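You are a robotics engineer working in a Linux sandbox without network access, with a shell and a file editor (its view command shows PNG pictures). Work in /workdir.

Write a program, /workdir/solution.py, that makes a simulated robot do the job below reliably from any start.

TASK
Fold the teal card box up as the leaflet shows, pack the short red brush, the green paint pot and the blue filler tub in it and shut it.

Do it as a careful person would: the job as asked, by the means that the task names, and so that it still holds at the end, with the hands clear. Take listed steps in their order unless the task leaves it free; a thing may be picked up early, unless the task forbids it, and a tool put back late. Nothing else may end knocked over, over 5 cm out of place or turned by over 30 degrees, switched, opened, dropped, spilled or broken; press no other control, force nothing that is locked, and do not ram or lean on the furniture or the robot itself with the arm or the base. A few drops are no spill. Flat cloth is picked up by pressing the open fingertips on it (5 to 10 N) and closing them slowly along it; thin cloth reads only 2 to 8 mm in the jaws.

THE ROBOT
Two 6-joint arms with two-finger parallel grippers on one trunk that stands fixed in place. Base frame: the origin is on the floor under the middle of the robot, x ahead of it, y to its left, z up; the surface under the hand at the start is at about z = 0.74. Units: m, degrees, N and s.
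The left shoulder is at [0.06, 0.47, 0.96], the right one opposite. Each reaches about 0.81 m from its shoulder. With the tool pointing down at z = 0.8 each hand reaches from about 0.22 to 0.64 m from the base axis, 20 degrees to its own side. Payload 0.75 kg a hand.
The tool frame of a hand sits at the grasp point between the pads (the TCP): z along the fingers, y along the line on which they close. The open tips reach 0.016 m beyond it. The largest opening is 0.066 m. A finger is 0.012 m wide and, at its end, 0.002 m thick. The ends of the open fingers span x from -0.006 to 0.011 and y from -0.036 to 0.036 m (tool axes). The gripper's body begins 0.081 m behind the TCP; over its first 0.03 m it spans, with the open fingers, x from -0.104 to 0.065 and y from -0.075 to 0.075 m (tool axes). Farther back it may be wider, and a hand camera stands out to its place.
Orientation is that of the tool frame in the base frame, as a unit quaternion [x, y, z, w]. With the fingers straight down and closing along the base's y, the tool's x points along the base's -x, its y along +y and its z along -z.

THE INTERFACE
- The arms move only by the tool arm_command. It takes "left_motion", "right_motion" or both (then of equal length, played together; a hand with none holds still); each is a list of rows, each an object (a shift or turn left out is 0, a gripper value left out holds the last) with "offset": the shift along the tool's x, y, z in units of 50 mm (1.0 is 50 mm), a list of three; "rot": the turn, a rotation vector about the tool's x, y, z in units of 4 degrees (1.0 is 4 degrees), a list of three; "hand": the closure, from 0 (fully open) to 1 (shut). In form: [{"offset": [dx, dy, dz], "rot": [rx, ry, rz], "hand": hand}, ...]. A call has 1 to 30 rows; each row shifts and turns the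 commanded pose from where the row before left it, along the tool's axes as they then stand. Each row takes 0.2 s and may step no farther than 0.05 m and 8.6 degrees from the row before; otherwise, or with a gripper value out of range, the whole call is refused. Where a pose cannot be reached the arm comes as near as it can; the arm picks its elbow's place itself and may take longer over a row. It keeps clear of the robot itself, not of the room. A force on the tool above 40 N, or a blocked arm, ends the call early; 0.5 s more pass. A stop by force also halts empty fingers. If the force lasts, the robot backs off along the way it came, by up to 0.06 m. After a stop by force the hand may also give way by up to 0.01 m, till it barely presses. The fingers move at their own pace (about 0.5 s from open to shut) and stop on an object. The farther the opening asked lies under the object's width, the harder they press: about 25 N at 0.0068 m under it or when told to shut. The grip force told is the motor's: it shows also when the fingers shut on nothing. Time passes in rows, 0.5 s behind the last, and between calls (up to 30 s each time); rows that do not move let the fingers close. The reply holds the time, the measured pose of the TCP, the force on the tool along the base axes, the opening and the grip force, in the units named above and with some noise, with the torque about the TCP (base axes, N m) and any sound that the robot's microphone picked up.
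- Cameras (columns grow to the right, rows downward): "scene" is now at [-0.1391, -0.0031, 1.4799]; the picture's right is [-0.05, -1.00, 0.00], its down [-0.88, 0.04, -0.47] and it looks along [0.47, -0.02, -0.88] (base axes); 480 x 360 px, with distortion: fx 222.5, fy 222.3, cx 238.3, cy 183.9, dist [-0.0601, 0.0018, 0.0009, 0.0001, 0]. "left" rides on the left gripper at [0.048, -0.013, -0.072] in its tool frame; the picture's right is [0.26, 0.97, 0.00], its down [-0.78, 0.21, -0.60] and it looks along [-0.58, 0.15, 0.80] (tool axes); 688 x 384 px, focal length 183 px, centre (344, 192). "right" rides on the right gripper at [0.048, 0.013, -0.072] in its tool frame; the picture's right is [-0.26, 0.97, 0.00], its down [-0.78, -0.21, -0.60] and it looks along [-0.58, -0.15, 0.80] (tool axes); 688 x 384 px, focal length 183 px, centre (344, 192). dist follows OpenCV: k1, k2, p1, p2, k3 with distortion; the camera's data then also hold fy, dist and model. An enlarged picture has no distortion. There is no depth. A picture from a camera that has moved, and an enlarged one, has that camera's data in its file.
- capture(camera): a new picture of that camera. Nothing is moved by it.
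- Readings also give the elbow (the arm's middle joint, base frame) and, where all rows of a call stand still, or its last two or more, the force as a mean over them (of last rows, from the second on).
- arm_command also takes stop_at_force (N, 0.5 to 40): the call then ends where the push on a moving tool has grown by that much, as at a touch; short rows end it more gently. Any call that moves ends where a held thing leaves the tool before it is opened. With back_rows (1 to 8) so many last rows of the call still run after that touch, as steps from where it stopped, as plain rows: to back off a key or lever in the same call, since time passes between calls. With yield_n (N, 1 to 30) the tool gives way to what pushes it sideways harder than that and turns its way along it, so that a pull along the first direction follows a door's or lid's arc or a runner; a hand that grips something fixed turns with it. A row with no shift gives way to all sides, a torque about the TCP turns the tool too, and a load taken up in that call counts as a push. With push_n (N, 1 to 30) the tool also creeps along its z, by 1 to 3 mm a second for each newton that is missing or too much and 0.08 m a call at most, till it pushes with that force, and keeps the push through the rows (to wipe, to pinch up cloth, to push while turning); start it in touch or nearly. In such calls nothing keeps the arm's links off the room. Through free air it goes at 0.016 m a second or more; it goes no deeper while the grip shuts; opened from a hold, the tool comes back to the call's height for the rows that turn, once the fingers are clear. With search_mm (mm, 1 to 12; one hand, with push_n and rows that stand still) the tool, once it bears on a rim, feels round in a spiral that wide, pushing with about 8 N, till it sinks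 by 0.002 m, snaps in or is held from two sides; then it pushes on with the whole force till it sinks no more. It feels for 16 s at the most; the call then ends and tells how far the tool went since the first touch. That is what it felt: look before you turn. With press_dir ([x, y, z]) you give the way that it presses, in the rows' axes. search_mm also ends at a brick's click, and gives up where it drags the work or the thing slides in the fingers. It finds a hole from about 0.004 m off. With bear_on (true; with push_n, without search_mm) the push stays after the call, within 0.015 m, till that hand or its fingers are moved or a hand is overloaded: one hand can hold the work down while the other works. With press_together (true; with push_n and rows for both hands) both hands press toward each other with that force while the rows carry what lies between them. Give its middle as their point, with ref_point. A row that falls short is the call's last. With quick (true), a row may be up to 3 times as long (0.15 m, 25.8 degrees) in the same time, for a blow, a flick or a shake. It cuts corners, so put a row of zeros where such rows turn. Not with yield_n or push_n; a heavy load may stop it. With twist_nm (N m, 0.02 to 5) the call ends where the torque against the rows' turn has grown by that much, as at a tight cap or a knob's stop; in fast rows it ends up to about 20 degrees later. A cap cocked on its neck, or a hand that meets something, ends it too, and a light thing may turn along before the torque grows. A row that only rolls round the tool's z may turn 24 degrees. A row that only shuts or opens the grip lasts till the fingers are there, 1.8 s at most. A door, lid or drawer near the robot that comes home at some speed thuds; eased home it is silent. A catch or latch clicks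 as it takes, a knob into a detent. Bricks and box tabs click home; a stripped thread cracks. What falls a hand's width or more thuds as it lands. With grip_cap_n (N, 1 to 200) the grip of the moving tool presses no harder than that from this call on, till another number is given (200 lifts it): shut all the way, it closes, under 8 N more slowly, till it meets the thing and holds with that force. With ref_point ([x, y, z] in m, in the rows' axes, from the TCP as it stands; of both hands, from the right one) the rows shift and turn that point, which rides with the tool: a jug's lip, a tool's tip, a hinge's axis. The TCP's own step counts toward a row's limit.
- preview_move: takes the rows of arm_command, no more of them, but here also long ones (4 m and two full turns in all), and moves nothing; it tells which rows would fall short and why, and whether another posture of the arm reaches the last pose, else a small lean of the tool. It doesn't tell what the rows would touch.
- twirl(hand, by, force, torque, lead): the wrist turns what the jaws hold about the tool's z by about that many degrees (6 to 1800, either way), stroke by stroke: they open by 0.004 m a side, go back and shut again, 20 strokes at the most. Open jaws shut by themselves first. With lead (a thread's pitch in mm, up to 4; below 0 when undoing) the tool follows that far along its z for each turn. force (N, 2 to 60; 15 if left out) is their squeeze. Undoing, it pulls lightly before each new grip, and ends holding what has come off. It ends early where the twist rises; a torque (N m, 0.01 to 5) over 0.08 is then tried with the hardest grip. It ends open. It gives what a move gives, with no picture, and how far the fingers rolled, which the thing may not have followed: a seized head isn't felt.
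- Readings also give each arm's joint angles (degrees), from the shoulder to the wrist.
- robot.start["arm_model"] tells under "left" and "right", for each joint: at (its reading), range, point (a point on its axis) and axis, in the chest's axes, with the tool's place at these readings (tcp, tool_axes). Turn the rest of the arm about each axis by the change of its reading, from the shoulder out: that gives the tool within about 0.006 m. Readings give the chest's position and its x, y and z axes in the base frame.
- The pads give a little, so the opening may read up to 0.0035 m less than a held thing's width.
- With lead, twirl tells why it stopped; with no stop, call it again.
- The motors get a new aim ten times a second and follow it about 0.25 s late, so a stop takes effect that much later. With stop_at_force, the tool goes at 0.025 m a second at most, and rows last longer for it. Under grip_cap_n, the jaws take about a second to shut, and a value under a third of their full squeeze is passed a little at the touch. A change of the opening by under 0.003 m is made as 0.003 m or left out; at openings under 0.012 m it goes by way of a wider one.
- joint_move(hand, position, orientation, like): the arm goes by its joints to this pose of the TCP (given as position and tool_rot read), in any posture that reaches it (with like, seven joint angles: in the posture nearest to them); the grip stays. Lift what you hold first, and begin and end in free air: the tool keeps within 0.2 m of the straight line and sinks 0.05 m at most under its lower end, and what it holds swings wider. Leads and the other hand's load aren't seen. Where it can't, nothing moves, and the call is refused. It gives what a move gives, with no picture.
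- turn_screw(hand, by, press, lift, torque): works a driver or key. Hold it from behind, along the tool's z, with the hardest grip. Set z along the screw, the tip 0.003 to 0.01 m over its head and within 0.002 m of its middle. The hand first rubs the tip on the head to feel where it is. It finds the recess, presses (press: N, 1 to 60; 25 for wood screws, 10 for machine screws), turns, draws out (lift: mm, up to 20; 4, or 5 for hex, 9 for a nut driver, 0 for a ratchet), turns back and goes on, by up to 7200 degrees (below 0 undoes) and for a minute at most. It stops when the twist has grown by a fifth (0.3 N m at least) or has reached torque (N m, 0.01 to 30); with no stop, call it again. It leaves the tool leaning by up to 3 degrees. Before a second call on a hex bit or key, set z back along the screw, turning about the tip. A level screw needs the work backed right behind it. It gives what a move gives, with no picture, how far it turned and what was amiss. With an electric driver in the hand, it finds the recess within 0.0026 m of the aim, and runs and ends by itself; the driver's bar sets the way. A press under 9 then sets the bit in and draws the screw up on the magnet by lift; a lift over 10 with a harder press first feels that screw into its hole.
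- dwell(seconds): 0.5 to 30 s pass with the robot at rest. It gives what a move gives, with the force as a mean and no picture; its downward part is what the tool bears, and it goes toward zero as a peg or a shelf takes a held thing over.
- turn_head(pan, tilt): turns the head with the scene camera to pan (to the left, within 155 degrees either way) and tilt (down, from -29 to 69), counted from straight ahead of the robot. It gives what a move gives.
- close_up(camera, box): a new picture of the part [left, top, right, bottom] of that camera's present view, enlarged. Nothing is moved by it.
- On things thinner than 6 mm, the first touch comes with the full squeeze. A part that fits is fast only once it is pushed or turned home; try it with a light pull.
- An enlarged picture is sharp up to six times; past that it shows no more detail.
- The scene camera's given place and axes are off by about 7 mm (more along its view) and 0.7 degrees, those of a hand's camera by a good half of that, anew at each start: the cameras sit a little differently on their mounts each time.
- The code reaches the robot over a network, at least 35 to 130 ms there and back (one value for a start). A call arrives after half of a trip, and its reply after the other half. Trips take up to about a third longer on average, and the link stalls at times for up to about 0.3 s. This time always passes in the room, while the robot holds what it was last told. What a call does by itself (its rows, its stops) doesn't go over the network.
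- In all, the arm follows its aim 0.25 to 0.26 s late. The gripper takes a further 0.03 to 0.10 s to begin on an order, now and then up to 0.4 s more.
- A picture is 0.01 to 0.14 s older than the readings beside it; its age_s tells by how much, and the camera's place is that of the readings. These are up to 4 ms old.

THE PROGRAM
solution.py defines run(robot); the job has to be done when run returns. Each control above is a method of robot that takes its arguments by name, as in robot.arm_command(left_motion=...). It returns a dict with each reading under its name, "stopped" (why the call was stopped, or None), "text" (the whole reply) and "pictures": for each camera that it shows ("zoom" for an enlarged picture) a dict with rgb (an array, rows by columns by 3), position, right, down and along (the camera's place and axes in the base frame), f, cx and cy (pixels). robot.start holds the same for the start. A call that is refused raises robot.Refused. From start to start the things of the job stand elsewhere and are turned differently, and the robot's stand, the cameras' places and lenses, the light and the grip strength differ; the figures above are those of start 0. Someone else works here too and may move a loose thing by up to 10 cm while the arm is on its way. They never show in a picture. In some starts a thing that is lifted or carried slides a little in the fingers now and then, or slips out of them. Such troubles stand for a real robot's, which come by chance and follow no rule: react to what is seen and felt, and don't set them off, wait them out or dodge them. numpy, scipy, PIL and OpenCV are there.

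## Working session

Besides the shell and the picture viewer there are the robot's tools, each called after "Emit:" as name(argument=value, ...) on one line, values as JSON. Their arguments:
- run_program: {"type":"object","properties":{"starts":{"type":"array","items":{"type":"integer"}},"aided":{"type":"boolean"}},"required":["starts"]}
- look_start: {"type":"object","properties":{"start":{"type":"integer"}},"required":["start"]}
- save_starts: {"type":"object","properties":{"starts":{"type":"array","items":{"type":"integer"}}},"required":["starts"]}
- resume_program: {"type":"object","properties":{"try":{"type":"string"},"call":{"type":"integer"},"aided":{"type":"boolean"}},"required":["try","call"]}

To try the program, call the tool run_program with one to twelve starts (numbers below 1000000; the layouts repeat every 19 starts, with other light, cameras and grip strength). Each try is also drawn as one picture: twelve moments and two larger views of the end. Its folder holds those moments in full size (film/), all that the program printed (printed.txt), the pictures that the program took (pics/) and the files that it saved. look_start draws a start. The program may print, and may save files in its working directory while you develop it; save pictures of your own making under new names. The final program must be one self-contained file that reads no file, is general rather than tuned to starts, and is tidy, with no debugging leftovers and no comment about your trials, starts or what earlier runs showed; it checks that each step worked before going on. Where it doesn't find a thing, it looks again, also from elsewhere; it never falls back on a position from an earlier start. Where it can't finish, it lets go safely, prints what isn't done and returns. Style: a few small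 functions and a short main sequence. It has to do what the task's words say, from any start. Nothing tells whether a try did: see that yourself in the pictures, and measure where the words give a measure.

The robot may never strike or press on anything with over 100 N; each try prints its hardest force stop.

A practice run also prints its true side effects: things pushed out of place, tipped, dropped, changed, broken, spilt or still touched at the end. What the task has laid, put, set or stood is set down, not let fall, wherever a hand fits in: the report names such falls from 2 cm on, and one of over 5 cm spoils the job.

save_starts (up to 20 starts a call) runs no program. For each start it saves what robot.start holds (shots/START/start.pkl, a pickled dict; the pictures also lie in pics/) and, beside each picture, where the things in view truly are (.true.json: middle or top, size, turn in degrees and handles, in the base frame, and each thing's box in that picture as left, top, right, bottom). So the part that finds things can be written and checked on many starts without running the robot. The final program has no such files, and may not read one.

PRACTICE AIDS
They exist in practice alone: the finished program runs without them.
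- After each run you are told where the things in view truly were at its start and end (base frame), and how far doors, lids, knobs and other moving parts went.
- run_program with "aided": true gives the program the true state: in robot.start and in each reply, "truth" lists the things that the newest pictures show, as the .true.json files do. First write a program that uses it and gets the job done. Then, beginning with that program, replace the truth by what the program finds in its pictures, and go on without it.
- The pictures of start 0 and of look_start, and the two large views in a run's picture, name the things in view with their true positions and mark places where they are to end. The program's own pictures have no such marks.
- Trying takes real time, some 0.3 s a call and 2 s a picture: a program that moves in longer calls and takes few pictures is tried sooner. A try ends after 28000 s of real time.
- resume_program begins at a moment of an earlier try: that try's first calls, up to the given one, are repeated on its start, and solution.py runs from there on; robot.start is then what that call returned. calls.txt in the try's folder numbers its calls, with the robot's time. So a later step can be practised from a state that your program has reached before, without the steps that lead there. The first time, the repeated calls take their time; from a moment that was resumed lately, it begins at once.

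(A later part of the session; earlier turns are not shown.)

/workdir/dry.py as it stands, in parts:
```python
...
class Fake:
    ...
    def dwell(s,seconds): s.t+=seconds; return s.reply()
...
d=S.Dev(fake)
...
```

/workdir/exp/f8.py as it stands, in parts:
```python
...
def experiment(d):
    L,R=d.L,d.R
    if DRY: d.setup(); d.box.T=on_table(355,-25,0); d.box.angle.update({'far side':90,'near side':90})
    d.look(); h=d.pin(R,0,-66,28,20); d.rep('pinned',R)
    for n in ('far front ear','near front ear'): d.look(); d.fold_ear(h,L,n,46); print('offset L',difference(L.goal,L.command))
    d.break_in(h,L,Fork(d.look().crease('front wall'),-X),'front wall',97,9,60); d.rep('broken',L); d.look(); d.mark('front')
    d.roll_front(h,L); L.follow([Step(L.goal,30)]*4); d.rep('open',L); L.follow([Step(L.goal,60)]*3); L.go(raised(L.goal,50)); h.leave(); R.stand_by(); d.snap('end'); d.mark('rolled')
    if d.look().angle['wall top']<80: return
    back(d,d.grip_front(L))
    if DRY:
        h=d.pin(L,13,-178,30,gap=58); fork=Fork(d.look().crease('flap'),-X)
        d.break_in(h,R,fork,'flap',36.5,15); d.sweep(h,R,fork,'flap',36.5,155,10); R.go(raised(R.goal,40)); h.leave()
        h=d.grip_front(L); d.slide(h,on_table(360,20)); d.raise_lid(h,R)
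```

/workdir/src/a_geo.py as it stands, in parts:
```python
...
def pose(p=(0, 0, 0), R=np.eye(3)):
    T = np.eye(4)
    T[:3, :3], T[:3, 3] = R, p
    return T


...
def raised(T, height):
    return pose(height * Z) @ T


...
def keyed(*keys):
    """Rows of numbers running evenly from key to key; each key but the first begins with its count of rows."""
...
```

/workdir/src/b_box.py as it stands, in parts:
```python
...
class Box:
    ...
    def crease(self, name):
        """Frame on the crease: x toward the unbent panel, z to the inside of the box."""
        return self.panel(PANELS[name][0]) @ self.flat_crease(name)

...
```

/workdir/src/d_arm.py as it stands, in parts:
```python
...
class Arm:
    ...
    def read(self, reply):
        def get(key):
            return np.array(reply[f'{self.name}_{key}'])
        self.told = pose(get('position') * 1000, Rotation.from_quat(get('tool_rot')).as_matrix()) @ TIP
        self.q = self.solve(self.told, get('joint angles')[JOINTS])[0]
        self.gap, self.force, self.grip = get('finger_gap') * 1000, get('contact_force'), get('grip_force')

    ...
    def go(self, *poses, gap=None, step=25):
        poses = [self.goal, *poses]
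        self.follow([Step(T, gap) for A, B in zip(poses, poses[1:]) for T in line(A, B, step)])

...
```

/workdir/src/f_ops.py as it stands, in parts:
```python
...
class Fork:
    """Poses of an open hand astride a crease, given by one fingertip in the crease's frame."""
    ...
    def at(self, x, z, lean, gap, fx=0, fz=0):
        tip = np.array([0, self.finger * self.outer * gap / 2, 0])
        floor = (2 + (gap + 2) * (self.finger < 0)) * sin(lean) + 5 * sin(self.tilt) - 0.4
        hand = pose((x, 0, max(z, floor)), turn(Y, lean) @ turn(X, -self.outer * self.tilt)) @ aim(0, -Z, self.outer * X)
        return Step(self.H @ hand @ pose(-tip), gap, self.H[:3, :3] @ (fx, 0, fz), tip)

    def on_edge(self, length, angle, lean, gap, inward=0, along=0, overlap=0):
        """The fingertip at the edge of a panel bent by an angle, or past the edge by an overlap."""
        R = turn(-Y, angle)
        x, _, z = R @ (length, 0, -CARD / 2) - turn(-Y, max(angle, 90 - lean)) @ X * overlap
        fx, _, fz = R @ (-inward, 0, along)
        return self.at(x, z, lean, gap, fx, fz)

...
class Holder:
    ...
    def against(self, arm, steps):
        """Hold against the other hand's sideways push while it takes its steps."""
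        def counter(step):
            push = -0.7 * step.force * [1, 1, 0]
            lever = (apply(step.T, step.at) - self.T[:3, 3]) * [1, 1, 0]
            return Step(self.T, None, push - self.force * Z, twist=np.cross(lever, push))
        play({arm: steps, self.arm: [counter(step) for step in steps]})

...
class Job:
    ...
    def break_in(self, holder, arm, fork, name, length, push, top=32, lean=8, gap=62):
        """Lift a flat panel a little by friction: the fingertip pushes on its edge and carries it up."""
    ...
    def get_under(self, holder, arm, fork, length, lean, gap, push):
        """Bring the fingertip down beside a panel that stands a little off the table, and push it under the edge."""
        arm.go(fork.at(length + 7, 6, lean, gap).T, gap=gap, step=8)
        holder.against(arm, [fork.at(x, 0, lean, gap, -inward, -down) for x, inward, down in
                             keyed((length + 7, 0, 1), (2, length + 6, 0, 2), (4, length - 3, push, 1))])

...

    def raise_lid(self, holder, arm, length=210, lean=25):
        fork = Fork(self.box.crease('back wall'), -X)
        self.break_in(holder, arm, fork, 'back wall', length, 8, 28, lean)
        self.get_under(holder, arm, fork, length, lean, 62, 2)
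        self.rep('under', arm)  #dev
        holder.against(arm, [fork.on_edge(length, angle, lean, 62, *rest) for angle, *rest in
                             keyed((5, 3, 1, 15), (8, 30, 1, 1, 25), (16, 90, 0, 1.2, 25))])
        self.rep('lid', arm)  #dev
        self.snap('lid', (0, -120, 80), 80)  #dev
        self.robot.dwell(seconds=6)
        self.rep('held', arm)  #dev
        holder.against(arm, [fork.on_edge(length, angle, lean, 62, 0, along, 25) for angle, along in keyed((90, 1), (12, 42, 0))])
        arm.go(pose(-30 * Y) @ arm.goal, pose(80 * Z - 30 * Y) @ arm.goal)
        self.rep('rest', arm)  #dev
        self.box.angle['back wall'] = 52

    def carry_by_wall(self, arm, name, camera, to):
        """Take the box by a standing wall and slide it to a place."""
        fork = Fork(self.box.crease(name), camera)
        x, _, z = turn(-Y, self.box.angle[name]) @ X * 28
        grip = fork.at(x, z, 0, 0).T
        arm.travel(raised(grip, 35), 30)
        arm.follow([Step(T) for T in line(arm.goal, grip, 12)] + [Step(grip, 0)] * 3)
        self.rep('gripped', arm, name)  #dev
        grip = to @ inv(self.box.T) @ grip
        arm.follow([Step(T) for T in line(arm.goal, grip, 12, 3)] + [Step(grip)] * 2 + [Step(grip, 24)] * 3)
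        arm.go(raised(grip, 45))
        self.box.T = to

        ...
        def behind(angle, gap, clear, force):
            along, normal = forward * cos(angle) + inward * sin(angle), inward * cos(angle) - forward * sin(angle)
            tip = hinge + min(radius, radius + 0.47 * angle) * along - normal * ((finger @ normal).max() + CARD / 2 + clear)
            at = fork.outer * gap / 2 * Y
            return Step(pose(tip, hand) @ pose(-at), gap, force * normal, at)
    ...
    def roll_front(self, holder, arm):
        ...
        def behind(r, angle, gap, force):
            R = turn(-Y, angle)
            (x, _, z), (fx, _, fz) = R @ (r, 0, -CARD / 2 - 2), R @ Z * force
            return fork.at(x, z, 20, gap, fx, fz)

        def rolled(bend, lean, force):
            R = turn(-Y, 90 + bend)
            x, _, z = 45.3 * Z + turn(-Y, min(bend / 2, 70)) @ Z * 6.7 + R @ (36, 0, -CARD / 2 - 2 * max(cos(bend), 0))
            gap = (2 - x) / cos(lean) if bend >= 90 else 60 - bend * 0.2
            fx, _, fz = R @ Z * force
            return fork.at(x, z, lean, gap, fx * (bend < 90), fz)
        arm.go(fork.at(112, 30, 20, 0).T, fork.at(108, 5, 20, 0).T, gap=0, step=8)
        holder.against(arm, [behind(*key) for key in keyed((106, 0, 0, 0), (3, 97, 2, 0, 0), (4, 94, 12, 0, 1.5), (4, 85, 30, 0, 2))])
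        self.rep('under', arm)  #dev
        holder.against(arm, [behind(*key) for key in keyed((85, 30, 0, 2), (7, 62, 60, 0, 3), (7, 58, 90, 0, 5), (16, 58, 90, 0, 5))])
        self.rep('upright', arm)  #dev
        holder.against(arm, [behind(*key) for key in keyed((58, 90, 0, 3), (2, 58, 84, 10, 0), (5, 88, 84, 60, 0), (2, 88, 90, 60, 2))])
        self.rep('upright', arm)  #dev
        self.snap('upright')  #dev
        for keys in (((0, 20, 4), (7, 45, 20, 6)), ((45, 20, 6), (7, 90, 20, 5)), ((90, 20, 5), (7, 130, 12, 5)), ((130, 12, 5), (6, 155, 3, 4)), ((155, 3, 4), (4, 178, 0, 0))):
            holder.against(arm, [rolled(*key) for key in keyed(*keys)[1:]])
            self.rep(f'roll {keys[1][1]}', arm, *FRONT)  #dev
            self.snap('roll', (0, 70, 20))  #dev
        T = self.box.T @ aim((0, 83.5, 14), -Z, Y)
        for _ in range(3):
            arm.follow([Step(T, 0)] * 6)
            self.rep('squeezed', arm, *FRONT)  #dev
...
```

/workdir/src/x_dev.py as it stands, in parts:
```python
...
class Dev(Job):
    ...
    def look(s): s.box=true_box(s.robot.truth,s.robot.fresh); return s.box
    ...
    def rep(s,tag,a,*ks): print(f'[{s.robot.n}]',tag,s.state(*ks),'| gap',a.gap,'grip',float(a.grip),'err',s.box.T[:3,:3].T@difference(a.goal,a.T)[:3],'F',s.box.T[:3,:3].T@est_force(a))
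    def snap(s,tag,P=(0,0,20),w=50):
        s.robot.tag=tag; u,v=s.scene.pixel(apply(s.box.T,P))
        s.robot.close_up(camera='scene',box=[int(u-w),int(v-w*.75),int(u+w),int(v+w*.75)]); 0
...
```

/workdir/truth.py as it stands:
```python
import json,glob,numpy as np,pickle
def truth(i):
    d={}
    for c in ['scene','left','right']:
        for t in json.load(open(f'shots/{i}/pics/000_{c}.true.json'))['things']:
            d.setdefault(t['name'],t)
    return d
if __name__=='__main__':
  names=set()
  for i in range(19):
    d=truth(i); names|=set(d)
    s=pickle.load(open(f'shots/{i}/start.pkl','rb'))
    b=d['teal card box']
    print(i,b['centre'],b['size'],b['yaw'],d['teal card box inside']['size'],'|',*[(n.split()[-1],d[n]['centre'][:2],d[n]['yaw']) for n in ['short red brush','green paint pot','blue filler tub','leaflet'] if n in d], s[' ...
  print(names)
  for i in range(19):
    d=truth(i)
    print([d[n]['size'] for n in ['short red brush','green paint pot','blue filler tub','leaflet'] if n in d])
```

```bash
cd /workdir && python3 - <<'E'
s=open('src/f_ops.py').read()
a=s.index('    def raise_lid'); b=s.index('    def carry_by_wall')
s=s[:a]+'''    def stand_up(self, holder, arm, name, length, hold, lean=25):
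        """Raise a wall by the far edge of the panels that hang on it, pushing lightly so that they stay straight."""
        fork, lift = Fork(self.box.crease(name), -X), 250 / length
        self.break_in(holder, arm, fork, name, length, 8)
        self.get_under(holder, arm, fork, length + 2, lean, 62, 3)
        self.rep('under', arm)  #dev
        rows = int(length / 25) + 2
        for keys in (((3, 3, 1, 3), (rows, 25, 3, lift, 4), (rows, 50, 1.5, 0.7 * lift, 7)), ((50, 1.5, 0.7 * lift, 7), (rows + 3, 90, 0, lift, 24))):
            holder.against(arm, [fork.on_edge(length, angle, lean, 62, *rest) for angle, *rest in keyed(*keys)])
            self.rep('stand', arm)  #dev
        self.snap('stand', (0, 0, 60), 80)  #dev
        self.robot.dwell(seconds=hold)
        self.rep('held', arm)  #dev
        holder.against(arm, [fork.on_edge(length, angle, lean, 62, 0, along, overlap) for angle, along, overlap in
                             keyed((90, lift, 24), (rows + 2, 38, 0, 10))] + [fork.on_edge(length + 18, 38, lean, 62)])
        self.rep('rest', arm)  #dev
        self.box.angle[name] = 48

'''+s[b:]
a=s.index("        arm.go(fork.at(112, 30, 20, 0).T"); b=s.index("        self.snap('upright')")
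s=s[:a]+'''        arm.go(fork.at(100, 125, 22, 60).T, fork.at(150, 125, 22, 60).T @ pose(), fork.at(90, 50, 22, 60).T, gap=60)
        holder.against(arm, [behind(*key) for key in keyed((92, 36, 60, 0), (4, 88, 55, 60, 0.5), (7, 88, 90, 60, 2.5))])
        self.rep('upright', arm)  #dev
'''+s[b:]
s=s.replace("arm.go(fork.at(100, 125, 22, 60).T, fork.at(150, 125, 22, 60).T @ pose(), fork.at(90, 50, 22, 60).T, gap=60)","arm.go(raised(arm.goal, 30), fork.at(88, 115, 20, 30).T, fork.at(88, 56, 20, 30).T, gap=30)")
s=s.replace("keyed((92, 36, 60, 0), (4, 88, 55, 60, 0.5)","keyed((92, 38, 30, 0), (4, 88, 55, 40, 0.5)")
open('src/f_ops.py','w').write(s)
s=open('exp/f8.py').read()
s=s.replace("d.break_in(h,L,Fork(d.look().crease('front wall'),-X),'front wall',97,9,60)","d.look(); d.stand_up(h,L,'front wall',97,3)").replace("d.raise_lid(h,R)","d.stand_up(h,R,'back wall',210,6)")
open('exp/f8.py','w').write(s)
E
./mk f8 && ./dry.py 0 | sed -n '/offset/,/rolled/p'; ./mk f8 024 sides
```

```text
offset L [ 9.9 -5.  22.  -1.8 -1.9  0.6]
  !! left fold_ear:622 hands=14 q [ 57.  38.  93.   8.  34. -40.]
  !! left fold_ear:627 hands=14 q [ 54.  33. 104.  12.  29. -46.]
offset L [ 8.9 -6.7 19.  -2.  -1.6  0.5]
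== mark front t 121.6
== mark rolled t 165.0
024_start0 call 109
```

Emit:
resume_program(try="024_start0", call=109, aided=true)

```text
start 0: the program ran to its end; ended at 383 s after 59 calls; force stops 0; side effects: none; picture: runs/028_start0/film.png
truly, at the start (base frame, m): teal card box middle [0.324, -0.05, 0.741], turned -160.0 degrees; short red brush middle [0.38, 0.311, 0.748], turned -38.0 degrees; teal card box inside top [0.325, -0.051, 0.743], turned -160.0 degrees; green paint pot middle [0.413, 0.16, 0.757], turned 0.0 degrees; blue filler tub middle [0.491, 0.271, 0.754], turned 42.0 degrees; teal card box left front ear middle [0.388, 0.093, 0.742], turned to -0.0 degrees (shut 90.0, open 0.0); teal card box inner wall middle [0.269, 0.101, 0.742], turned to -0.0 degrees (shut 90.0, open 0.0); teal card box wall top middle [0.278, 0.077, 0.742], turned to -0.0 degrees (shut 90.0, open 0.0); teal card box right side middle [0.222, -0.087, 0.741], turned to 0.0 degrees (shut 90.0, open 0.0); leaflet middle [0.644, 0.089, 0.873], turned -90.0 degrees; teal card box front wall middle [0.287, 0.053, 0.742], turned to 0.0 degrees (shut 90.0, open 0.0); teal card box back wall middle [0.362, -0.152, 0.741], turned to 0.0 degrees (shut 90.0, open 0.0); teal card box right front ear middle [0.183, 0.018, 0.742], turned to 0.0 degrees (shut 90.0, open 0.0); teal card box right back ear middle [0.259, -0.189, 0.741], turned to 0.0 degrees (shut 90.0, open 0.0); teal card box left side middle [0.427, -0.012, 0.741], turned to 0.0 degrees (shut 90.0, open 0.0); teal card box left back ear middle [0.464, -0.114, 0.742], turned to 0.0 degrees (shut 90.0, open 0.0)
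truly, at the end (base frame, m): teal card box middle [0.356, -0.023, 0.741], turned 179.0 degrees; short red brush middle [0.38, 0.311, 0.748], turned -38.0 degrees; teal card box inside top [0.356, -0.024, 0.743], turned 179.0 degrees; green paint pot middle [0.289, 0.228, 0.757], turned 0.0 degrees; blue filler tub middle [0.491, 0.271, 0.754], turned 42.0 degrees; teal card box left front ear middle [0.416, 0.061, 0.765], turned to 87.7 degrees (shut 90.0, open 0.0); teal card box right front ear middle [0.298, 0.061, 0.766], turned to 89.6 degrees (shut 90.0, open 0.0); teal card box front wall middle [0.357, 0.086, 0.742], turned to 0.0 degrees (shut 90.0, open 0.0); teal card box wall top middle [0.358, 0.112, 0.742], turned to 0.4 degrees (shut 90.0, open 0.0); teal card box inner wall middle [0.358, 0.138, 0.742], turned to 0.5 degrees (shut 90.0, open 0.0); teal card box left side middle [0.444, -0.024, 0.764], turned to 87.9 degrees (shut 90.0, open 0.0); teal card box right side middle [0.269, -0.022, 0.764], turned to 86.8 degrees (shut 90.0, open 0.0); teal card box lid flap middle [0.354, -0.336, 0.742], turned to 0.1 degrees (shut 90.0, open 0.0); teal card box lid middle [0.354, -0.236, 0.742], turned to -0.2 degrees (shut 90.0, open 0.0); teal card box right lid wing middle [0.255, -0.238, 0.742], turned to 0.2 degrees (shut 90.0, open 0.0); teal card box left lid wing middle [0.454, -0.24, 0.742], turned to 0.2 degrees (shut 90.0, open 0.0)
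truly, parts that move: teal card box left front ear turns from 90 (shut) to 0 (open) degrees: -0 at the start, -41.3 to 148.5 on the way, 87.7 at the end; teal card box inner wall turns from 90 (shut) to 0 (open) degrees: -0 at the start, -0 to 0.5 on the way, 0.5 at the end; teal card box wall top turns from 90 (shut) to 0 (open) degrees: -0 at the start, -0.2 to 0.4 on the way, 0.4 at the end; teal card box right side turns from 90 (shut) to 0 (open) degrees: 0 at the start, 0 to 90.3 on the way, 86.8 at the end; teal card box front wall turns from 90 (shut) to 0 (open) degrees: 0 at the start, 0 to 0.3 on the way, 0 at the end; teal card box back wall turns from 90 (shut) to 0 (open) degrees: 0 at the start, 0 to 0.3 on the way, 0.1 at the end; teal card box right front ear turns from 90 (shut) to 0 (open) degrees: 0 at the start, -39.8 to 151.6 on the way, 89.6 at the end; teal card box right back ear turns from 90 (shut) to 0 (open) degrees: 0 at the start, -39.8 to 0 on the way, -39.7 at the end
```

```bash
cd /workdir; ./o | tail -n +11; ./v last 4 0.6 z
```

```text
offset L [  5.7 -12.2  16.1  -0.9  -5.1  -5.5]
[128] touch box [356.  -23.    0.1] [ 0.1  0.  -0.5] F=0 | gap 63.5 grip 4.3 err [-1.2 -2.8  0.8] F [  4.  -11.5  -9.2]
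[129] up box [356.  -23.    0.2] [ 0.   0.  -0.5] F=0 | gap 61.7 grip 0.1 err [ -8.6 -13.4   3.1] F [ 2.3 -3.2 -5.3]
[130] off box [356.  -22.9   0.2] [ 0.   0.  -0.5] F=0 | gap 61.7 grip 0.0 err [-0.   1.1  0.2] F [-0.7  1.   1.2]
[132] under box [356.  -23.    0.2] [ 0.1  0.  -0.5] fS=88 fF=88 fB=-41 nS=87 nF=90 nB=-40 | gap 62.5 grip 1.9 err [-1.4 -1.   0.9] F [ 0.2 -2.8  3.1]
[133] stand box [356.  -23.    0.2] [ 0.1  0.  -0.5] fS=88 fF=88 fB=-41 nS=87 nF=90 nB=-40 | gap 61.7 grip 0.0 err [-2.8 -3.9  1.8] F [ 0.6 -0.6 -3.3]
[134] stand box [356.  -22.9   0.2] [ 0.1  0.  -0.5] fS=88 fF=88 fB=-41 nS=87 nF=90 nB=-40 | gap 61.7 grip 0.0 err [-4.4 -3.3  2. ] F [ 1.4 -2.4 -0.6]
[136] held box [356.  -22.9   0.2] [ 0.1  0.  -0.5] fS=88 fF=88 fB=-41 nS=87 nF=90 nB=-40 | gap 61.7 grip 0.0 err [-4.4 -3.3  2. ] F [ 1.4 -2.4 -0.6]
[137] rest box [356.  -22.9   0.2] [ 0.1  0.  -0.5] fS=88 fF=88 fB=-41 nS=87 nF=90 nB=-40 | gap 61.7 grip 0.0 err [-0.1  2.4  0.3] F [-0.5 -0.3  0.8]
[137] broken box [356.  -22.9   0.2] [ 0.1  0.  -0.5] fS=88 fF=88 fB=-41 nS=87 nF=90 nB=-40 | gap 61.7 grip 0.0 err [-0.1  2.4  0.3] F [-0.5 -0.3  0.8]
== MARK front call 138 t 340.4
[140] upright box [356.1 -22.8   0.2] [ 0.1  0.  -0.4] fS=88 fF=88 fB=-41 nS=87 nF=90 nB=-40 | gap 59.8 grip 0.1 err [-2.9 -4.1  0.9] F [-0.8  0.   6.2]
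[142] roll 45 box [356.  -22.8   0.2] [ 0.1  0.  -0.5] F=0 T=0 I=0 fS=88 fF=88 nS=87 nF=90 | gap 52.7 grip 0.1 err [-8.6 -2.7 -3.9] F [-2.5  3.6  5.7]
[144] roll 90 box [356.1 -22.8   0.2] [ 0.1  0.  -0.4] F=0 T=0 I=0 fS=88 fF=88 nS=87 nF=90 | gap 45.7 grip 0.0 err [-4.   3.9 -6.9] F [-0.2  1.4 -1.5]
[146] roll 130 box [356.1 -22.8   0.2] [ 0.1  0.  -0.4] F=0 T=0 I=0 fS=88 fF=88 nS=87 nF=90 | gap 36.7 grip 0.0 err [-1.6  4.5 -5.6] F [-1.9  2.   4.6]
[148] roll 155 box [356.  -22.8   0.2] [ 0.1  0.  -0.5] F=0 T=0 I=0 fS=88 fF=88 nS=87 nF=90 | gap 24.7 grip 0.1 err [-0.1  3.  -2.6] F [-1.1  0.8  2.8]
[150] roll 178 box [356.  -22.8   0.2] [ 0.1  0.  -0.5] F=0 T=0 I=0 fS=88 fF=88 nS=87 nF=90 | gap 10.6 grip 0.1 err [ 0.3  1.5 -0.2] F [-0.4 -0.4  0.2]
[152] squeezed box [356.  -22.8   0.2] [ 0.1  0.  -0.5] F=0 T=0 I=0 fS=88 fF=88 nS=87 nF=90 | gap 0.0 grip 19.3 err [-0.3  0.1  0.5] F [-0.7  0.6  1. ]
[153] squeezed box [356.  -22.8   0.2] [ 0.1  0.  -0.5] F=0 T=0 I=0 fS=88 fF=88 nS=87 nF=90 | gap 0.0 grip 19.5 err [-0.4  0.2  0.6] F [-0.7  0.6  1.2]
[154] squeezed box [356.  -22.8   0.2] [ 0.1  0.  -0.5] F=0 T=0 I=0 fS=88 fF=88 nS=87 nF=90 | gap 0.0 grip 19.5 err [-0.4  0.3  0.8] F [-0.6  0.5  1.2]
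[155] down 10 box [356.  -22.8   0.2] [ 0.1  0.  -0.5] F=0 T=0 I=0 fS=88 fF=88 nS=87 nF=90 | gap 0.0 grip 19.6 err [-2.7  3.5 -1.6] F [ 0.9 -2.  -9.3]
[156] down 20 box [356.  -22.8   0.1] [-0.   0.  -0.5] F=-0 T=0 I=0 fS=88 fF=88 nS=87 nF=90 | gap 0.0 grip 19.9 err [-6.9  8.9 -9.9] F [ 0.1 -0.6 -9.1]
[157] down 28 box [356.  -22.8   0.1] [-0.   0.  -0.5] F=-0 T=0 I=0 fS=88 fF=88 nS=87 nF=90 | gap 0.0 grip 19.6 err [-7.   9.  -9.9] F [ -0.1  -0.7 -17.9]
[158] cap 14 box [356.  -22.8   0.1] [-0.   0.  -0.5] F=-0 T=0 I=0 fS=88 fF=88 nS=87 nF=90 | gap 0.0 grip 19.6 err [-7.   9.  -9.9] F [ -0.1  -0.7 -17.9]
[159] cap 8 box [356.  -22.8   0.1] [-0.   0.  -0.5] F=-0 T=0 I=0 fS=88 fF=88 nS=87 nF=90 | gap 0.0 grip 19.6 err [-7.   9.  -9.9] F [ -0.1  -0.7 -17.9]
[162] open box [356.  -22.8   0.2] [ 0.1  0.  -0.5] fS=88 fF=88 fB=-41 nS=87 nF=90 nB=-40 | gap 30.1 grip 0.1 err [-1.4  1.7 -0.2] F [ 1.6 -3.1 -3.9]
== MARK rolled call 168 t 383.2
runs/028_start0 12
```

```bash
cd /workdir && ls && wc -l src/*.py exp/*.py && cat src/a_geo.py src/b_box.py
```

```text
__pycache__
an1.py
an10.py
an11.py
an2.py
an3.py
an4.py
an5.py
an6.py
an7.py
an8.py
an9.py
dev.py
dry.py
exp
geo.py
kin.py
lib.py
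mk
mont.py
o
old
pics
rect.py
runs
shots
solution.py
src
srch.py
start0
truth.py
v
vis.py
  106 src/a_geo.py
   57 src/b_box.py
   85 src/c_vis.py
  209 src/d_arm.py
  213 src/f_ops.py
   81 src/x_dev.py
    5 exp/common.py
   37 exp/e1.py
   38 exp/e10.py
   40 exp/e11.py
   41 exp/e12.py
   16 exp/e13.py
   13 exp/e2.py
   18 exp/e3.py
   26 exp/e4.py
   22 exp/e5.py
   33 exp/e6.py
   19 exp/e7.py
   26 exp/e8.py
   41 exp/e9.py
   46 exp/f1.py
   10 exp/f2.py
   19 exp/f3.py
   18 exp/f4.py
    9 exp/f5.py
   17 exp/f6.py
    8 exp/f7.py
   26 exp/f8.py
   17 exp/p1.py
   46 exp/t.py
 1342 total
import cv2
import numpy as np
from scipy.ndimage import map_coordinates
from scipy.optimize import least_squares
from scipy.spatial.transform import Rotation


class Trouble(Exception):
    """A move or a step did not come off."""


# ---------------------------------------------------------------- geometry (mm, degrees)

TABLE = 740.0
X, Y, Z = np.eye(3)


def cos(degrees):
    return np.cos(np.radians(degrees))


def sin(degrees):
    return np.sin(np.radians(degrees))


def unit(v):
    return np.asarray(v, float) / np.linalg.norm(v, axis=-1, keepdims=True)


def heading(v):
    return np.degrees(np.arctan2(v[1], v[0]))


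def turn(axis, degrees):
    return Rotation.from_rotvec(np.asarray(axis, float) * np.radians(degrees)).as_matrix()


def rotvec(R):
    return Rotation.from_matrix(R).as_rotvec(degrees=True)


def orthonormal(R):
    U, _, V = np.linalg.svd(R)
    return U @ V


def pose(p=(0, 0, 0), R=np.eye(3)):
    T = np.eye(4)
    T[:3, :3], T[:3, 3] = R, p
    return T


def on_table(x, y, yaw=0):
    return pose((x, y, TABLE), turn(Z, yaw))


def about(point, axis, degrees):
    R = turn(axis, degrees)
    return pose(point - R @ np.asarray(point, float), R)


def aim(p, fingers, closing):
    z = unit(fingers)
    y = unit(closing - z * (z @ closing))
    return pose(p, np.array([np.cross(y, z), y, z]).T)


def inv(T):
    return pose(-T[:3, :3].T @ T[:3, 3], T[:3, :3].T)


def apply(T, P):
    return np.asarray(P, float) @ T[:3, :3].T + T[:3, 3]


def nudge(x):
    return pose(x[:3], turn(x[3:6], 1))


def raised(T, height):
    return pose(height * Z) @ T


def difference(A, B):
    return np.r_[B[:3, 3] - A[:3, 3], rotvec(B[:3, :3] @ A[:3, :3].T)]


def between(A, B, t):
    d = difference(A, B) * t
    return pose(A[:3, 3] + d[:3], turn(d[3:], 1) @ A[:3, :3])


def line(A, B, step, swing=6):
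    d = difference(A, B)
    n = int(max(np.linalg.norm(d[:3]) / step, np.linalg.norm(d[3:]) / swing)) + 1
    return [between(A, B, (i + 1) / n) for i in range(n)]


def keyed(*keys):
    """Rows of numbers running evenly from key to key; each key but the first begins with its count of rows."""
    rows = [np.array(keys[0], float)]
    for count, *key in keys[1:]:
        rows += list(np.linspace(rows[-1], key, count + 1)[1:])
    return rows


# ---------------------------------------------------------------- the box

CARD = 2.8
FAR, NEAR = 'far', 'near'


def panels():
    """Each panel's parent, a point on its crease, the way it extends from there, and its outline in the flat blank."""
    def mirrored(half):
        return half + [(-u, v) for u, v in half[::-1]]

    table = {
        'base': (None, None, None, mirrored([(86.5, 86.5), (86.5, -86.5)])),
        'front wall': ('base', (0, 86.5), (0, 1), mirrored([(88, 131.8), (88, 86.5)])),
        'wall top': ('front wall', (0, 131.8), (0, 1), mirrored([(84, 138.5), (84, 131.8)])),
        'inner wall': ('wall top', (0, 138.5), (0, 1), mirrored(
            [(29.5, 183.5), (31, 186.5), (63.5, 186.5), (65, 183.5), (81.3, 183.5), (84, 138.5)])),
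        'back wall': ('base', (0, -86.5), (0, -1), mirrored([(86, -86.5), (86, -131.4)])),
        'lid': ('back wall', (0, -131.4), (0, -1), mirrored([(82.2, -131.4), (82.2, -295)])),
        'flap': ('lid', (0, -295), (0, -1), mirrored([(77, -295), (65.2, -331.5)]))}
    for where, s in (FAR, 1), (NEAR, -1):
        for name, parent, (u, v), (du, dv), outline in [
                ('side', 'base', (86.5, 0), (1, 0), [(86.5, 85), (131.7, 85), (131.7, -84.5), (86.5, -84.5)]),
                ('front ear', f'{where} side', (86.5, 83.3), (0, 1),
                 [(89.5, 144), (120, 144), (130, 124), (130, 83.3), (89.5, 83.3)]),
                ('back ear', f'{where} side', (86.5, -83), (0, -1),
                 [(89.5, -83), (130, -83), (130, -117), (120, -136), (89.5, -136)]),
                ('wing', 'lid', (81.9, -213), (1, 0),
                 [(81.9, -138), (95, -143.5), (105, -156), (118.6, -179), (118.6, -274), (81.9, -288)])]:
            table[f'{where} {name}'] = parent, (s * u, v), (s * du, dv), [(s * a, b) for a, b in outline][::s]
    return table


PANELS = panels()


class Box:
    """Where the blank lies and how far each crease is bent."""

    def __init__(self, T):
        self.T, self.angle = T, dict.fromkeys(list(PANELS)[1:], 0.0)

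    @staticmethod
    def flat_crease(name):
        _, point, way, _ = PANELS[name]
        return pose((*point, CARD / 2), turn(Z, heading(way)))

    def crease(self, name):
        """Frame on the crease: x toward the unbent panel, z to the inside of the box."""
        return self.panel(PANELS[name][0]) @ self.flat_crease(name)

    def panel(self, name):
        if name == 'base':
            return self.T
        return self.crease(name) @ pose(R=turn(-Y, self.angle[name])) @ inv(self.flat_crease(name))
```

```bash
cd /workdir && cat src/d_arm.py src/c_vis.py
```

```text
# ---------------------------------------------------------------- arms

TIP = pose((2.5, 0, 16))
JOINTS = [0, 1, 3, 4, 5, 6]
STIFFNESS = np.array([1.35, 4.7, 3.5, 0.55, 2.1, 0.4])


class Step:
    """A pose of the fingertips, the opening, the force exerted at a point of the hand, and a twist (N mm)."""

    def __init__(self, T, gap=None, force=(0, 0, 0), at=(0, 0, 0), twist=(0, 0, 0)):
        self.T, self.gap = T, gap
        self.force, self.at, self.twist = np.array([force, at, twist], float)


class Arm:
    def __init__(self, robot, name):
        self.robot, self.name, self.side = robot, name, 1 if name == 'left' else -1
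        model, chest = robot.start['arm_model'][name], np.array(robot.start['chest position'])
        self.at, self.range = np.array(model['at'])[JOINTS], np.array(model['range'])[JOINTS]
        self.points, self.axes = (np.array(model['point'])[JOINTS] + chest) * 1000, unit(np.array(model['axis'])[JOINTS])
        self.home = pose((model['tcp'] + chest) * 1000, orthonormal(np.array(model['tool_axes']).T)) @ TIP
        self.error, self.views = np.zeros(12), []
        self.read(robot.start)
        self.command, self.lead, self.aimed = self.told, np.zeros(6), self.q
        self.mount = inv(self.told) @ Picture(robot.start['pictures'][name]).T

    def chain(self, q):
        T, points, axes = np.eye(4), [], []
        for point, axis, angle in zip(self.points, self.axes, q - self.at):
            points.append(apply(T, point))
            axes.append(T[:3, :3] @ axis)
            T = T @ about(point, axis, angle)
        return T @ self.home, np.array(points), np.array(axes)

    def solve(self, T, q):
        for _ in range(40):
            F, points, axes = self.chain(q)
            e = difference(F, T) * [1, 1, 1, 3, 3, 3]
            if np.linalg.norm(e) < 0.02:
                break
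            J = np.vstack([np.cross(axes, F[:3, 3] - points).T * np.pi / 180, 3 * axes.T])
            step = np.linalg.solve(J.T @ J + 1e-3 * np.eye(6), J.T @ e)
            q = np.clip(q + step / max(1, abs(step).max() / 20), *self.range.T)
        return q, np.linalg.norm(e)

    def base(self, error):
        return about(np.array([350.0, 0, TABLE]), np.r_[error[9:11], 0], 1) @ pose(error[6:9])

    def true_pose(self, q, error=None):
        error = self.error if error is None else error
        return self.base(error) @ self.chain(q + error[:6])[0]

    def joints_for(self, T, q):
        q, miss = self.solve(inv(self.base(self.error)) @ T, q + self.error[:6])
        if miss > 1:
            raise Trouble(f'the {self.name} hand cannot reach {T[:3, 3].round()}')
        return q - self.error[:6]

    def posture(self, T):
        """Joints for a pose, with the elbow up and the wrist bent down."""
        swing = -self.side * heading(T[:3, 3] - 216 * T[:3, 2] - self.points[0])
        roll = (swing + self.side * (heading(T[:3, 1]) - 90) + 180) % 360 - 180
        return self.joints_for(T, np.array([swing, 15, 85, 0, 75, roll]))

    def read(self, reply):
        def get(key):
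            return np.array(reply[f'{self.name}_{key}'])
        self.told = pose(get('position') * 1000, Rotation.from_quat(get('tool_rot')).as_matrix()) @ TIP
        self.q = self.solve(self.told, get('joint angles')[JOINTS])[0]
        self.gap, self.force, self.grip = get('finger_gap') * 1000, get('contact_force'), get('grip_force')

    @property
    def T(self):
        return self.true_pose(self.q)

    @property
    def goal(self):
        return self.true_pose(self.aimed)

    def slack(self, q):
        """How far each joint sags under the arm's weight, and how far it trails for friction."""
        F, p, axes = self.chain(q)
        hand = F[:3, 3] - 130 * F[:3, 2]

        def lever(j, point):
            return np.cross(point - p[j], -Z) @ axes[j] / 100
        shoulder = 0.8 * lever(1, (p[1] + p[2]) / 2) + 0.8 * lever(1, (p[2] + p[4]) / 2) + lever(1, hand)
        sag = np.array([0, 0.07 + 0.137 * shoulder, 0.4, 0.6 * lever(3, hand), 0.06 + 0.43 * lever(4, hand), 0])
        return sag, np.array([0.33, 0.2 + 0.06 * abs(shoulder), 0.48, 0.25, 0.2, 0.35])

    def command_for(self, step):
        """The pose to ask for, so that the soft joints come to the step's pose and exert its force."""
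        q = self.joints_for(step.T, self.aimed)
        self.lead, self.aimed = np.clip(self.lead + (q - self.aimed) * 12, -1, 1), q
        sag, play = self.slack(q)
        F, points, axes = self.chain(q)
        torque = (np.cross(axes, apply(F, step.at) - points) @ step.force + axes @ step.twist) / 1000
        return self.chain(np.clip(q - sag + play * self.lead + torque / STIFFNESS, *self.range.T))[0]

    def rows_to(self, command, gap, count):
        start, rows = self.command @ inv(TIP), []
        poses = [between(start, command @ inv(TIP), i / count) for i in range(count + 1)]
        for A, B in zip(poses, poses[1:]):
            shift = inv(A) @ B
            rows.append({'offset': list(shift[:3, 3] / 50), 'rot': list(rotvec(shift[:3, :3]) / 4)})
            if gap is not None:
                rows[-1]['hand'] = float(np.clip(1 - gap / 66, 0, 1))
        self.command = command
        return rows

    def follow(self, steps):
        play({self: steps})

    def go(self, *poses, gap=None, step=25):
        poses = [self.goal, *poses]
        self.follow([Step(T, gap) for A, B in zip(poses, poses[1:]) for T in line(A, B, step)])

    def travel(self, T, gap=None, height=75):
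        """Up to a height over the table, across by the joints, and down to the pose."""
        A = self.goal
        up, over = (raised(P, max(0, TABLE + height - P[2, 3])) for P in (A, T))
        start, end = self.joints_for(up, self.aimed), self.posture(over)
        count = int(max(abs(end - start).max() / 7, np.linalg.norm(over[:3, 3] - up[:3, 3]) / 35)) + 2
        across = [self.true_pose(q) for q in np.linspace(start, end, count)]
        across = [raised(P, max(0, TABLE + height - P[2, 3])) for P in across[1:]]
        self.follow([Step(P) for P in line(A, up, 20)] + [Step(P, gap) for P in across + line(over, T, 20)])

    def jump(self, T):
        self.aimed = self.posture(T)
        self.command = self.chain(self.aimed)[0]
        tcp = self.command @ inv(TIP)
        self.read(self.robot.joint_move(hand=self.name, position=list(tcp[:3, 3] / 1000),
                                        orientation=list(Rotation.from_matrix(tcp[:3, :3]).as_quat()),
                                        like=list(np.insert(self.aimed, 2, 0))))

    def stand_by(self):
        self.travel(aim((330, self.side * 300, TABLE + 140), -Z, Y), height=120)

    def picture(self):
        return Picture(self.robot.capture(camera=self.name)['pictures'][self.name])

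    def find_mount(self):
        pic = Picture(self.robot.close_up(camera=self.name, box=[244, 110, 444, 222])['pictures']['zoom'])
        mask = (pic.teal < 0.55 * np.median(pic.teal[:, 280:400])) & (pic.smooth[..., 1] < 0.85 * np.median(pic.smooth[:, 280:400, 1]))
        mask = cv2.morphologyEx(mask.astype(np.uint8), cv2.MORPH_OPEN, np.ones((3, 3)))
        labels = cv2.connectedComponents(mask)[1]
        corners = np.array([[5, -self.gap / 2, 0], [-5, -self.gap / 2, 0], [5, self.gap / 2, 0], [-5, self.gap / 2, 0]])
        found = []
        for sign in (-1, 1):
            root = pic.pixel(np.array([0, sign * (self.gap / 2 + 2), -14]), self.mount).round().astype(int)
            patch = labels[max(root[1] - 30, 0):root[1] + 30, max(root[0] - 30, 0):root[0] + 30]
            points = np.argwhere(labels == np.bincount(patch[patch > 0]).argmax())[:, ::-1]
            near = (sign > 0) == (self.name == 'right')
            for way in ([1, -0.7] if near else [0.5, -0.8]), ([1, 0.28] if near else [1, -0.15]):
                reach = points @ unit([-sign * way[0], way[1]])
                found.append(points[reach > reach.max() - 0.7].mean(0))
        fit = least_squares(lambda x: (pic.pixel(corners, pose(x) @ self.mount) - found).ravel(), np.zeros(3), loss='soft_l1')
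        self.mount = pose(fit.x) @ self.mount
        print(self.name, 'mount', fit.x.round(1), fit.fun.round(1))

    def calibrate(self, blank):
        pic = self.picture()
        fit = locate_camera(pic, inv(blank) @ self.T @ self.mount)
        if fit is None:
            return False
        camera, info = blank @ fit[0], fit[1]
        spread = np.linalg.inv(info) * 6 + np.diag([0.4, 0.4, 0.4, 0.15, 0.15, 0.15]) ** 2
        self.views.append((self.q, camera, np.linalg.cholesky(np.linalg.inv(spread)).T))
        before = difference(self.T, camera @ inv(self.mount))
        self.refit()
        print(self.name, 'view', fit[2], before.round(1), difference(self.T, camera @ inv(self.mount)).round(1))
        return True

    def refit(self):
        prior = np.array([1.5, 1, 1, 2.5, 2.5, 2.5, 10, 10, 10, 0.5, 0.5, 1])

        def miss(error):
            out = [error / prior]
            for q, camera, weight in self.views:
                D = inv(self.true_pose(q, error) @ self.mount) @ camera
                out.append(weight @ np.r_[D[:3, 3], rotvec(D[:3, :3])])
            return np.concatenate(out)
        self.error = least_squares(miss, self.error, loss='soft_l1', f_scale=2).x


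def play(paths):
    """Take one arm or both through their steps, in time with each other."""
    rows, before = {arm: [] for arm in paths}, {arm: (arm.command, arm.aimed) for arm in paths}
    try:
        for steps in zip(*paths.values()):
            commands = [arm.command_for(step) for arm, step in zip(paths, steps)]
            count = max(len(line(arm.command @ inv(TIP), T @ inv(TIP), 48, 8.4)) for arm, T in zip(paths, commands))
            for arm, step, T in zip(paths, steps, commands):
                rows[arm] += arm.rows_to(T, step.gap, count)
    except Trouble:
        for arm in paths:
            arm.command, arm.aimed = before[arm]
        raise
    for i in range(0, len(rows[arm]), 30):
        reply = arm.robot.arm_command(**{f'{arm.name}_motion': rows[arm][i:i + 30] for arm in paths})
        for arm in paths:
            arm.read(reply)
        if reply['stopped'] or 'out of reach' in reply['text']:
            for arm in paths:
                arm.command, arm.aimed = arm.chain(arm.q - arm.slack(arm.q)[0])[0], arm.q
            raise Trouble(f'a move fell short: {reply["stopped"] or "out of reach"}')


# ---------------------------------------------------------------- pictures

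class Picture:
    def __init__(self, data):
        self.rgb = data['rgb'].astype(np.float32)
        self.T = pose(np.array(data['position']) * 1000,
                      orthonormal(np.array([data['right'], data['down'], data['along']]).T))
        self.f = np.array([data['f'], data.get('fy', data['f'])])
        self.c = np.array([data['cx'], data['cy']]) - 0.5
        self.k = data.get('dist', [0, 0])
        self.smooth = cv2.GaussianBlur(self.rgb, (0, 0), 0.8)
        self.teal = self.smooth[..., 1:].mean(-1) - self.smooth[..., 0]

    def pixel(self, P, T=None):
        P = apply(inv(self.T if T is None else T), P)
        x = P[..., :2] / np.maximum(P[..., 2:], 1)
        r = np.minimum((x ** 2).sum(-1, keepdims=True), 3)
        return x * (1 + self.k[0] * r + self.k[1] * r * r) * self.f + self.c

    def inside(self, p, margin=4):
        h, w = self.teal.shape
        return (p[..., 0] > margin) & (p[..., 0] < w - 1 - margin) & (p[..., 1] > margin) & (p[..., 1] < h - 1 - margin)


def sample(image, p):
    return map_coordinates(image, [p[..., 1], p[..., 0]], order=1, mode='nearest')


HALF_OUTLINE = [
    [(0, 183.5), (29.5, 183.5), (31, 186.5), (63.5, 186.5), (65, 183.5), (81.3, 183.5), (84, 133)],
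    [(89.5, 144), (120, 144), (130, 124), (130, 85), (131.7, 85), (131.7, -84.5), (130, -84.5), (130, -117),
     (120, -136), (89.5, -136)],
    [(82.2, -138), (95, -143.5), (105, -156), (118.6, -179), (118.6, -274), (82.2, -288), (82.2, -295), (77, -295),
     (65.2, -331.5), (0, -331.5)],
    [(30, 79), (65.5, 79)], [(65.5, 83.3), (30, 83.3)]]


def blank_outline():
    points, normals = [], []
    for side in (1, -1):
        for line in HALF_OUTLINE:
            line = np.array(line, float) * [side, 1]
            for a, b in zip(line[:-1], line[1:]):
                t = unit(b - a)
                for s in np.arange(3, np.linalg.norm(b - a) - 2.9, 3):
                    points.append([*(a + t * s), CARD])
                    normals.append([-side * t[1], side * t[0], 0])
    return np.array(points), np.array(normals)


def teal_edges(pic, T, P, N, reach):
    p = pic.pixel(P, T)
    t = unit(pic.pixel(P + np.cross(N, Z), T) - p + 1e-9)
    n = np.stack([-t[:, 1], t[:, 0]], 1)
    n *= np.sign(((pic.pixel(P + N, T) - p) * n).sum(1))[:, None]
    s = np.arange(-reach - 2, reach + 2.1, 0.5)
    profile = sample(pic.teal, p[:, None] + s[:, None] * n[:, None])
    drop = (profile[:, :-4] - profile[:, 4:]) * (profile[:, :-4] > 20)
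    i, k = np.arange(len(P)), drop.argmax(1).clip(1, len(s) - 6)
    a, b, c = drop[i, k - 1], drop[i, k], drop[i, k + 1]
    off = s[k + 2] + 0.25 * (a - c) / np.minimum(a - 2 * b + c, -1e-6)
    ok = pic.inside(p) & (apply(inv(T), P)[:, 2] > 30) & (b > 12) & (abs(off) < reach + 0.5)
    if reach > 5:
        ok &= sample(pic.teal, p + (off + 5)[:, None] * n) < 3
    return ok, p + off[:, None] * n, n


def locate_camera(pic, T, reaches=(30, 20, 12, 8, 5, 3, 2, 2)):
    """Pose of the camera over the flat blank and its information matrix, from a first guess T."""
    P, N = blank_outline()
    for reach in reaches:
        ok, found, n = teal_edges(pic, T, P, N, reach)
        if ok.sum() < 30:
            return None
        for _ in range(4):
            def miss(x):
                return ((pic.pixel(P[ok], T @ nudge(x)) - found[ok]) * n[ok]).sum(1)
            r = miss(np.zeros(6))
            J = np.stack([(miss(e * 0.01) - r) / 0.01 for e in np.eye(6)], 1)
            w = 1 / (1 + (r / (reach / 5 + 0.1)) ** 2)
            A = J.T @ (J * w[:, None])
            T = T @ nudge(-np.linalg.solve(A + np.eye(6) * reach * 0.01, J.T @ (w * r)))
    return (T, A, (abs(r) < 1).sum()) if (abs(r) < 1).mean() > 0.75 else None
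```

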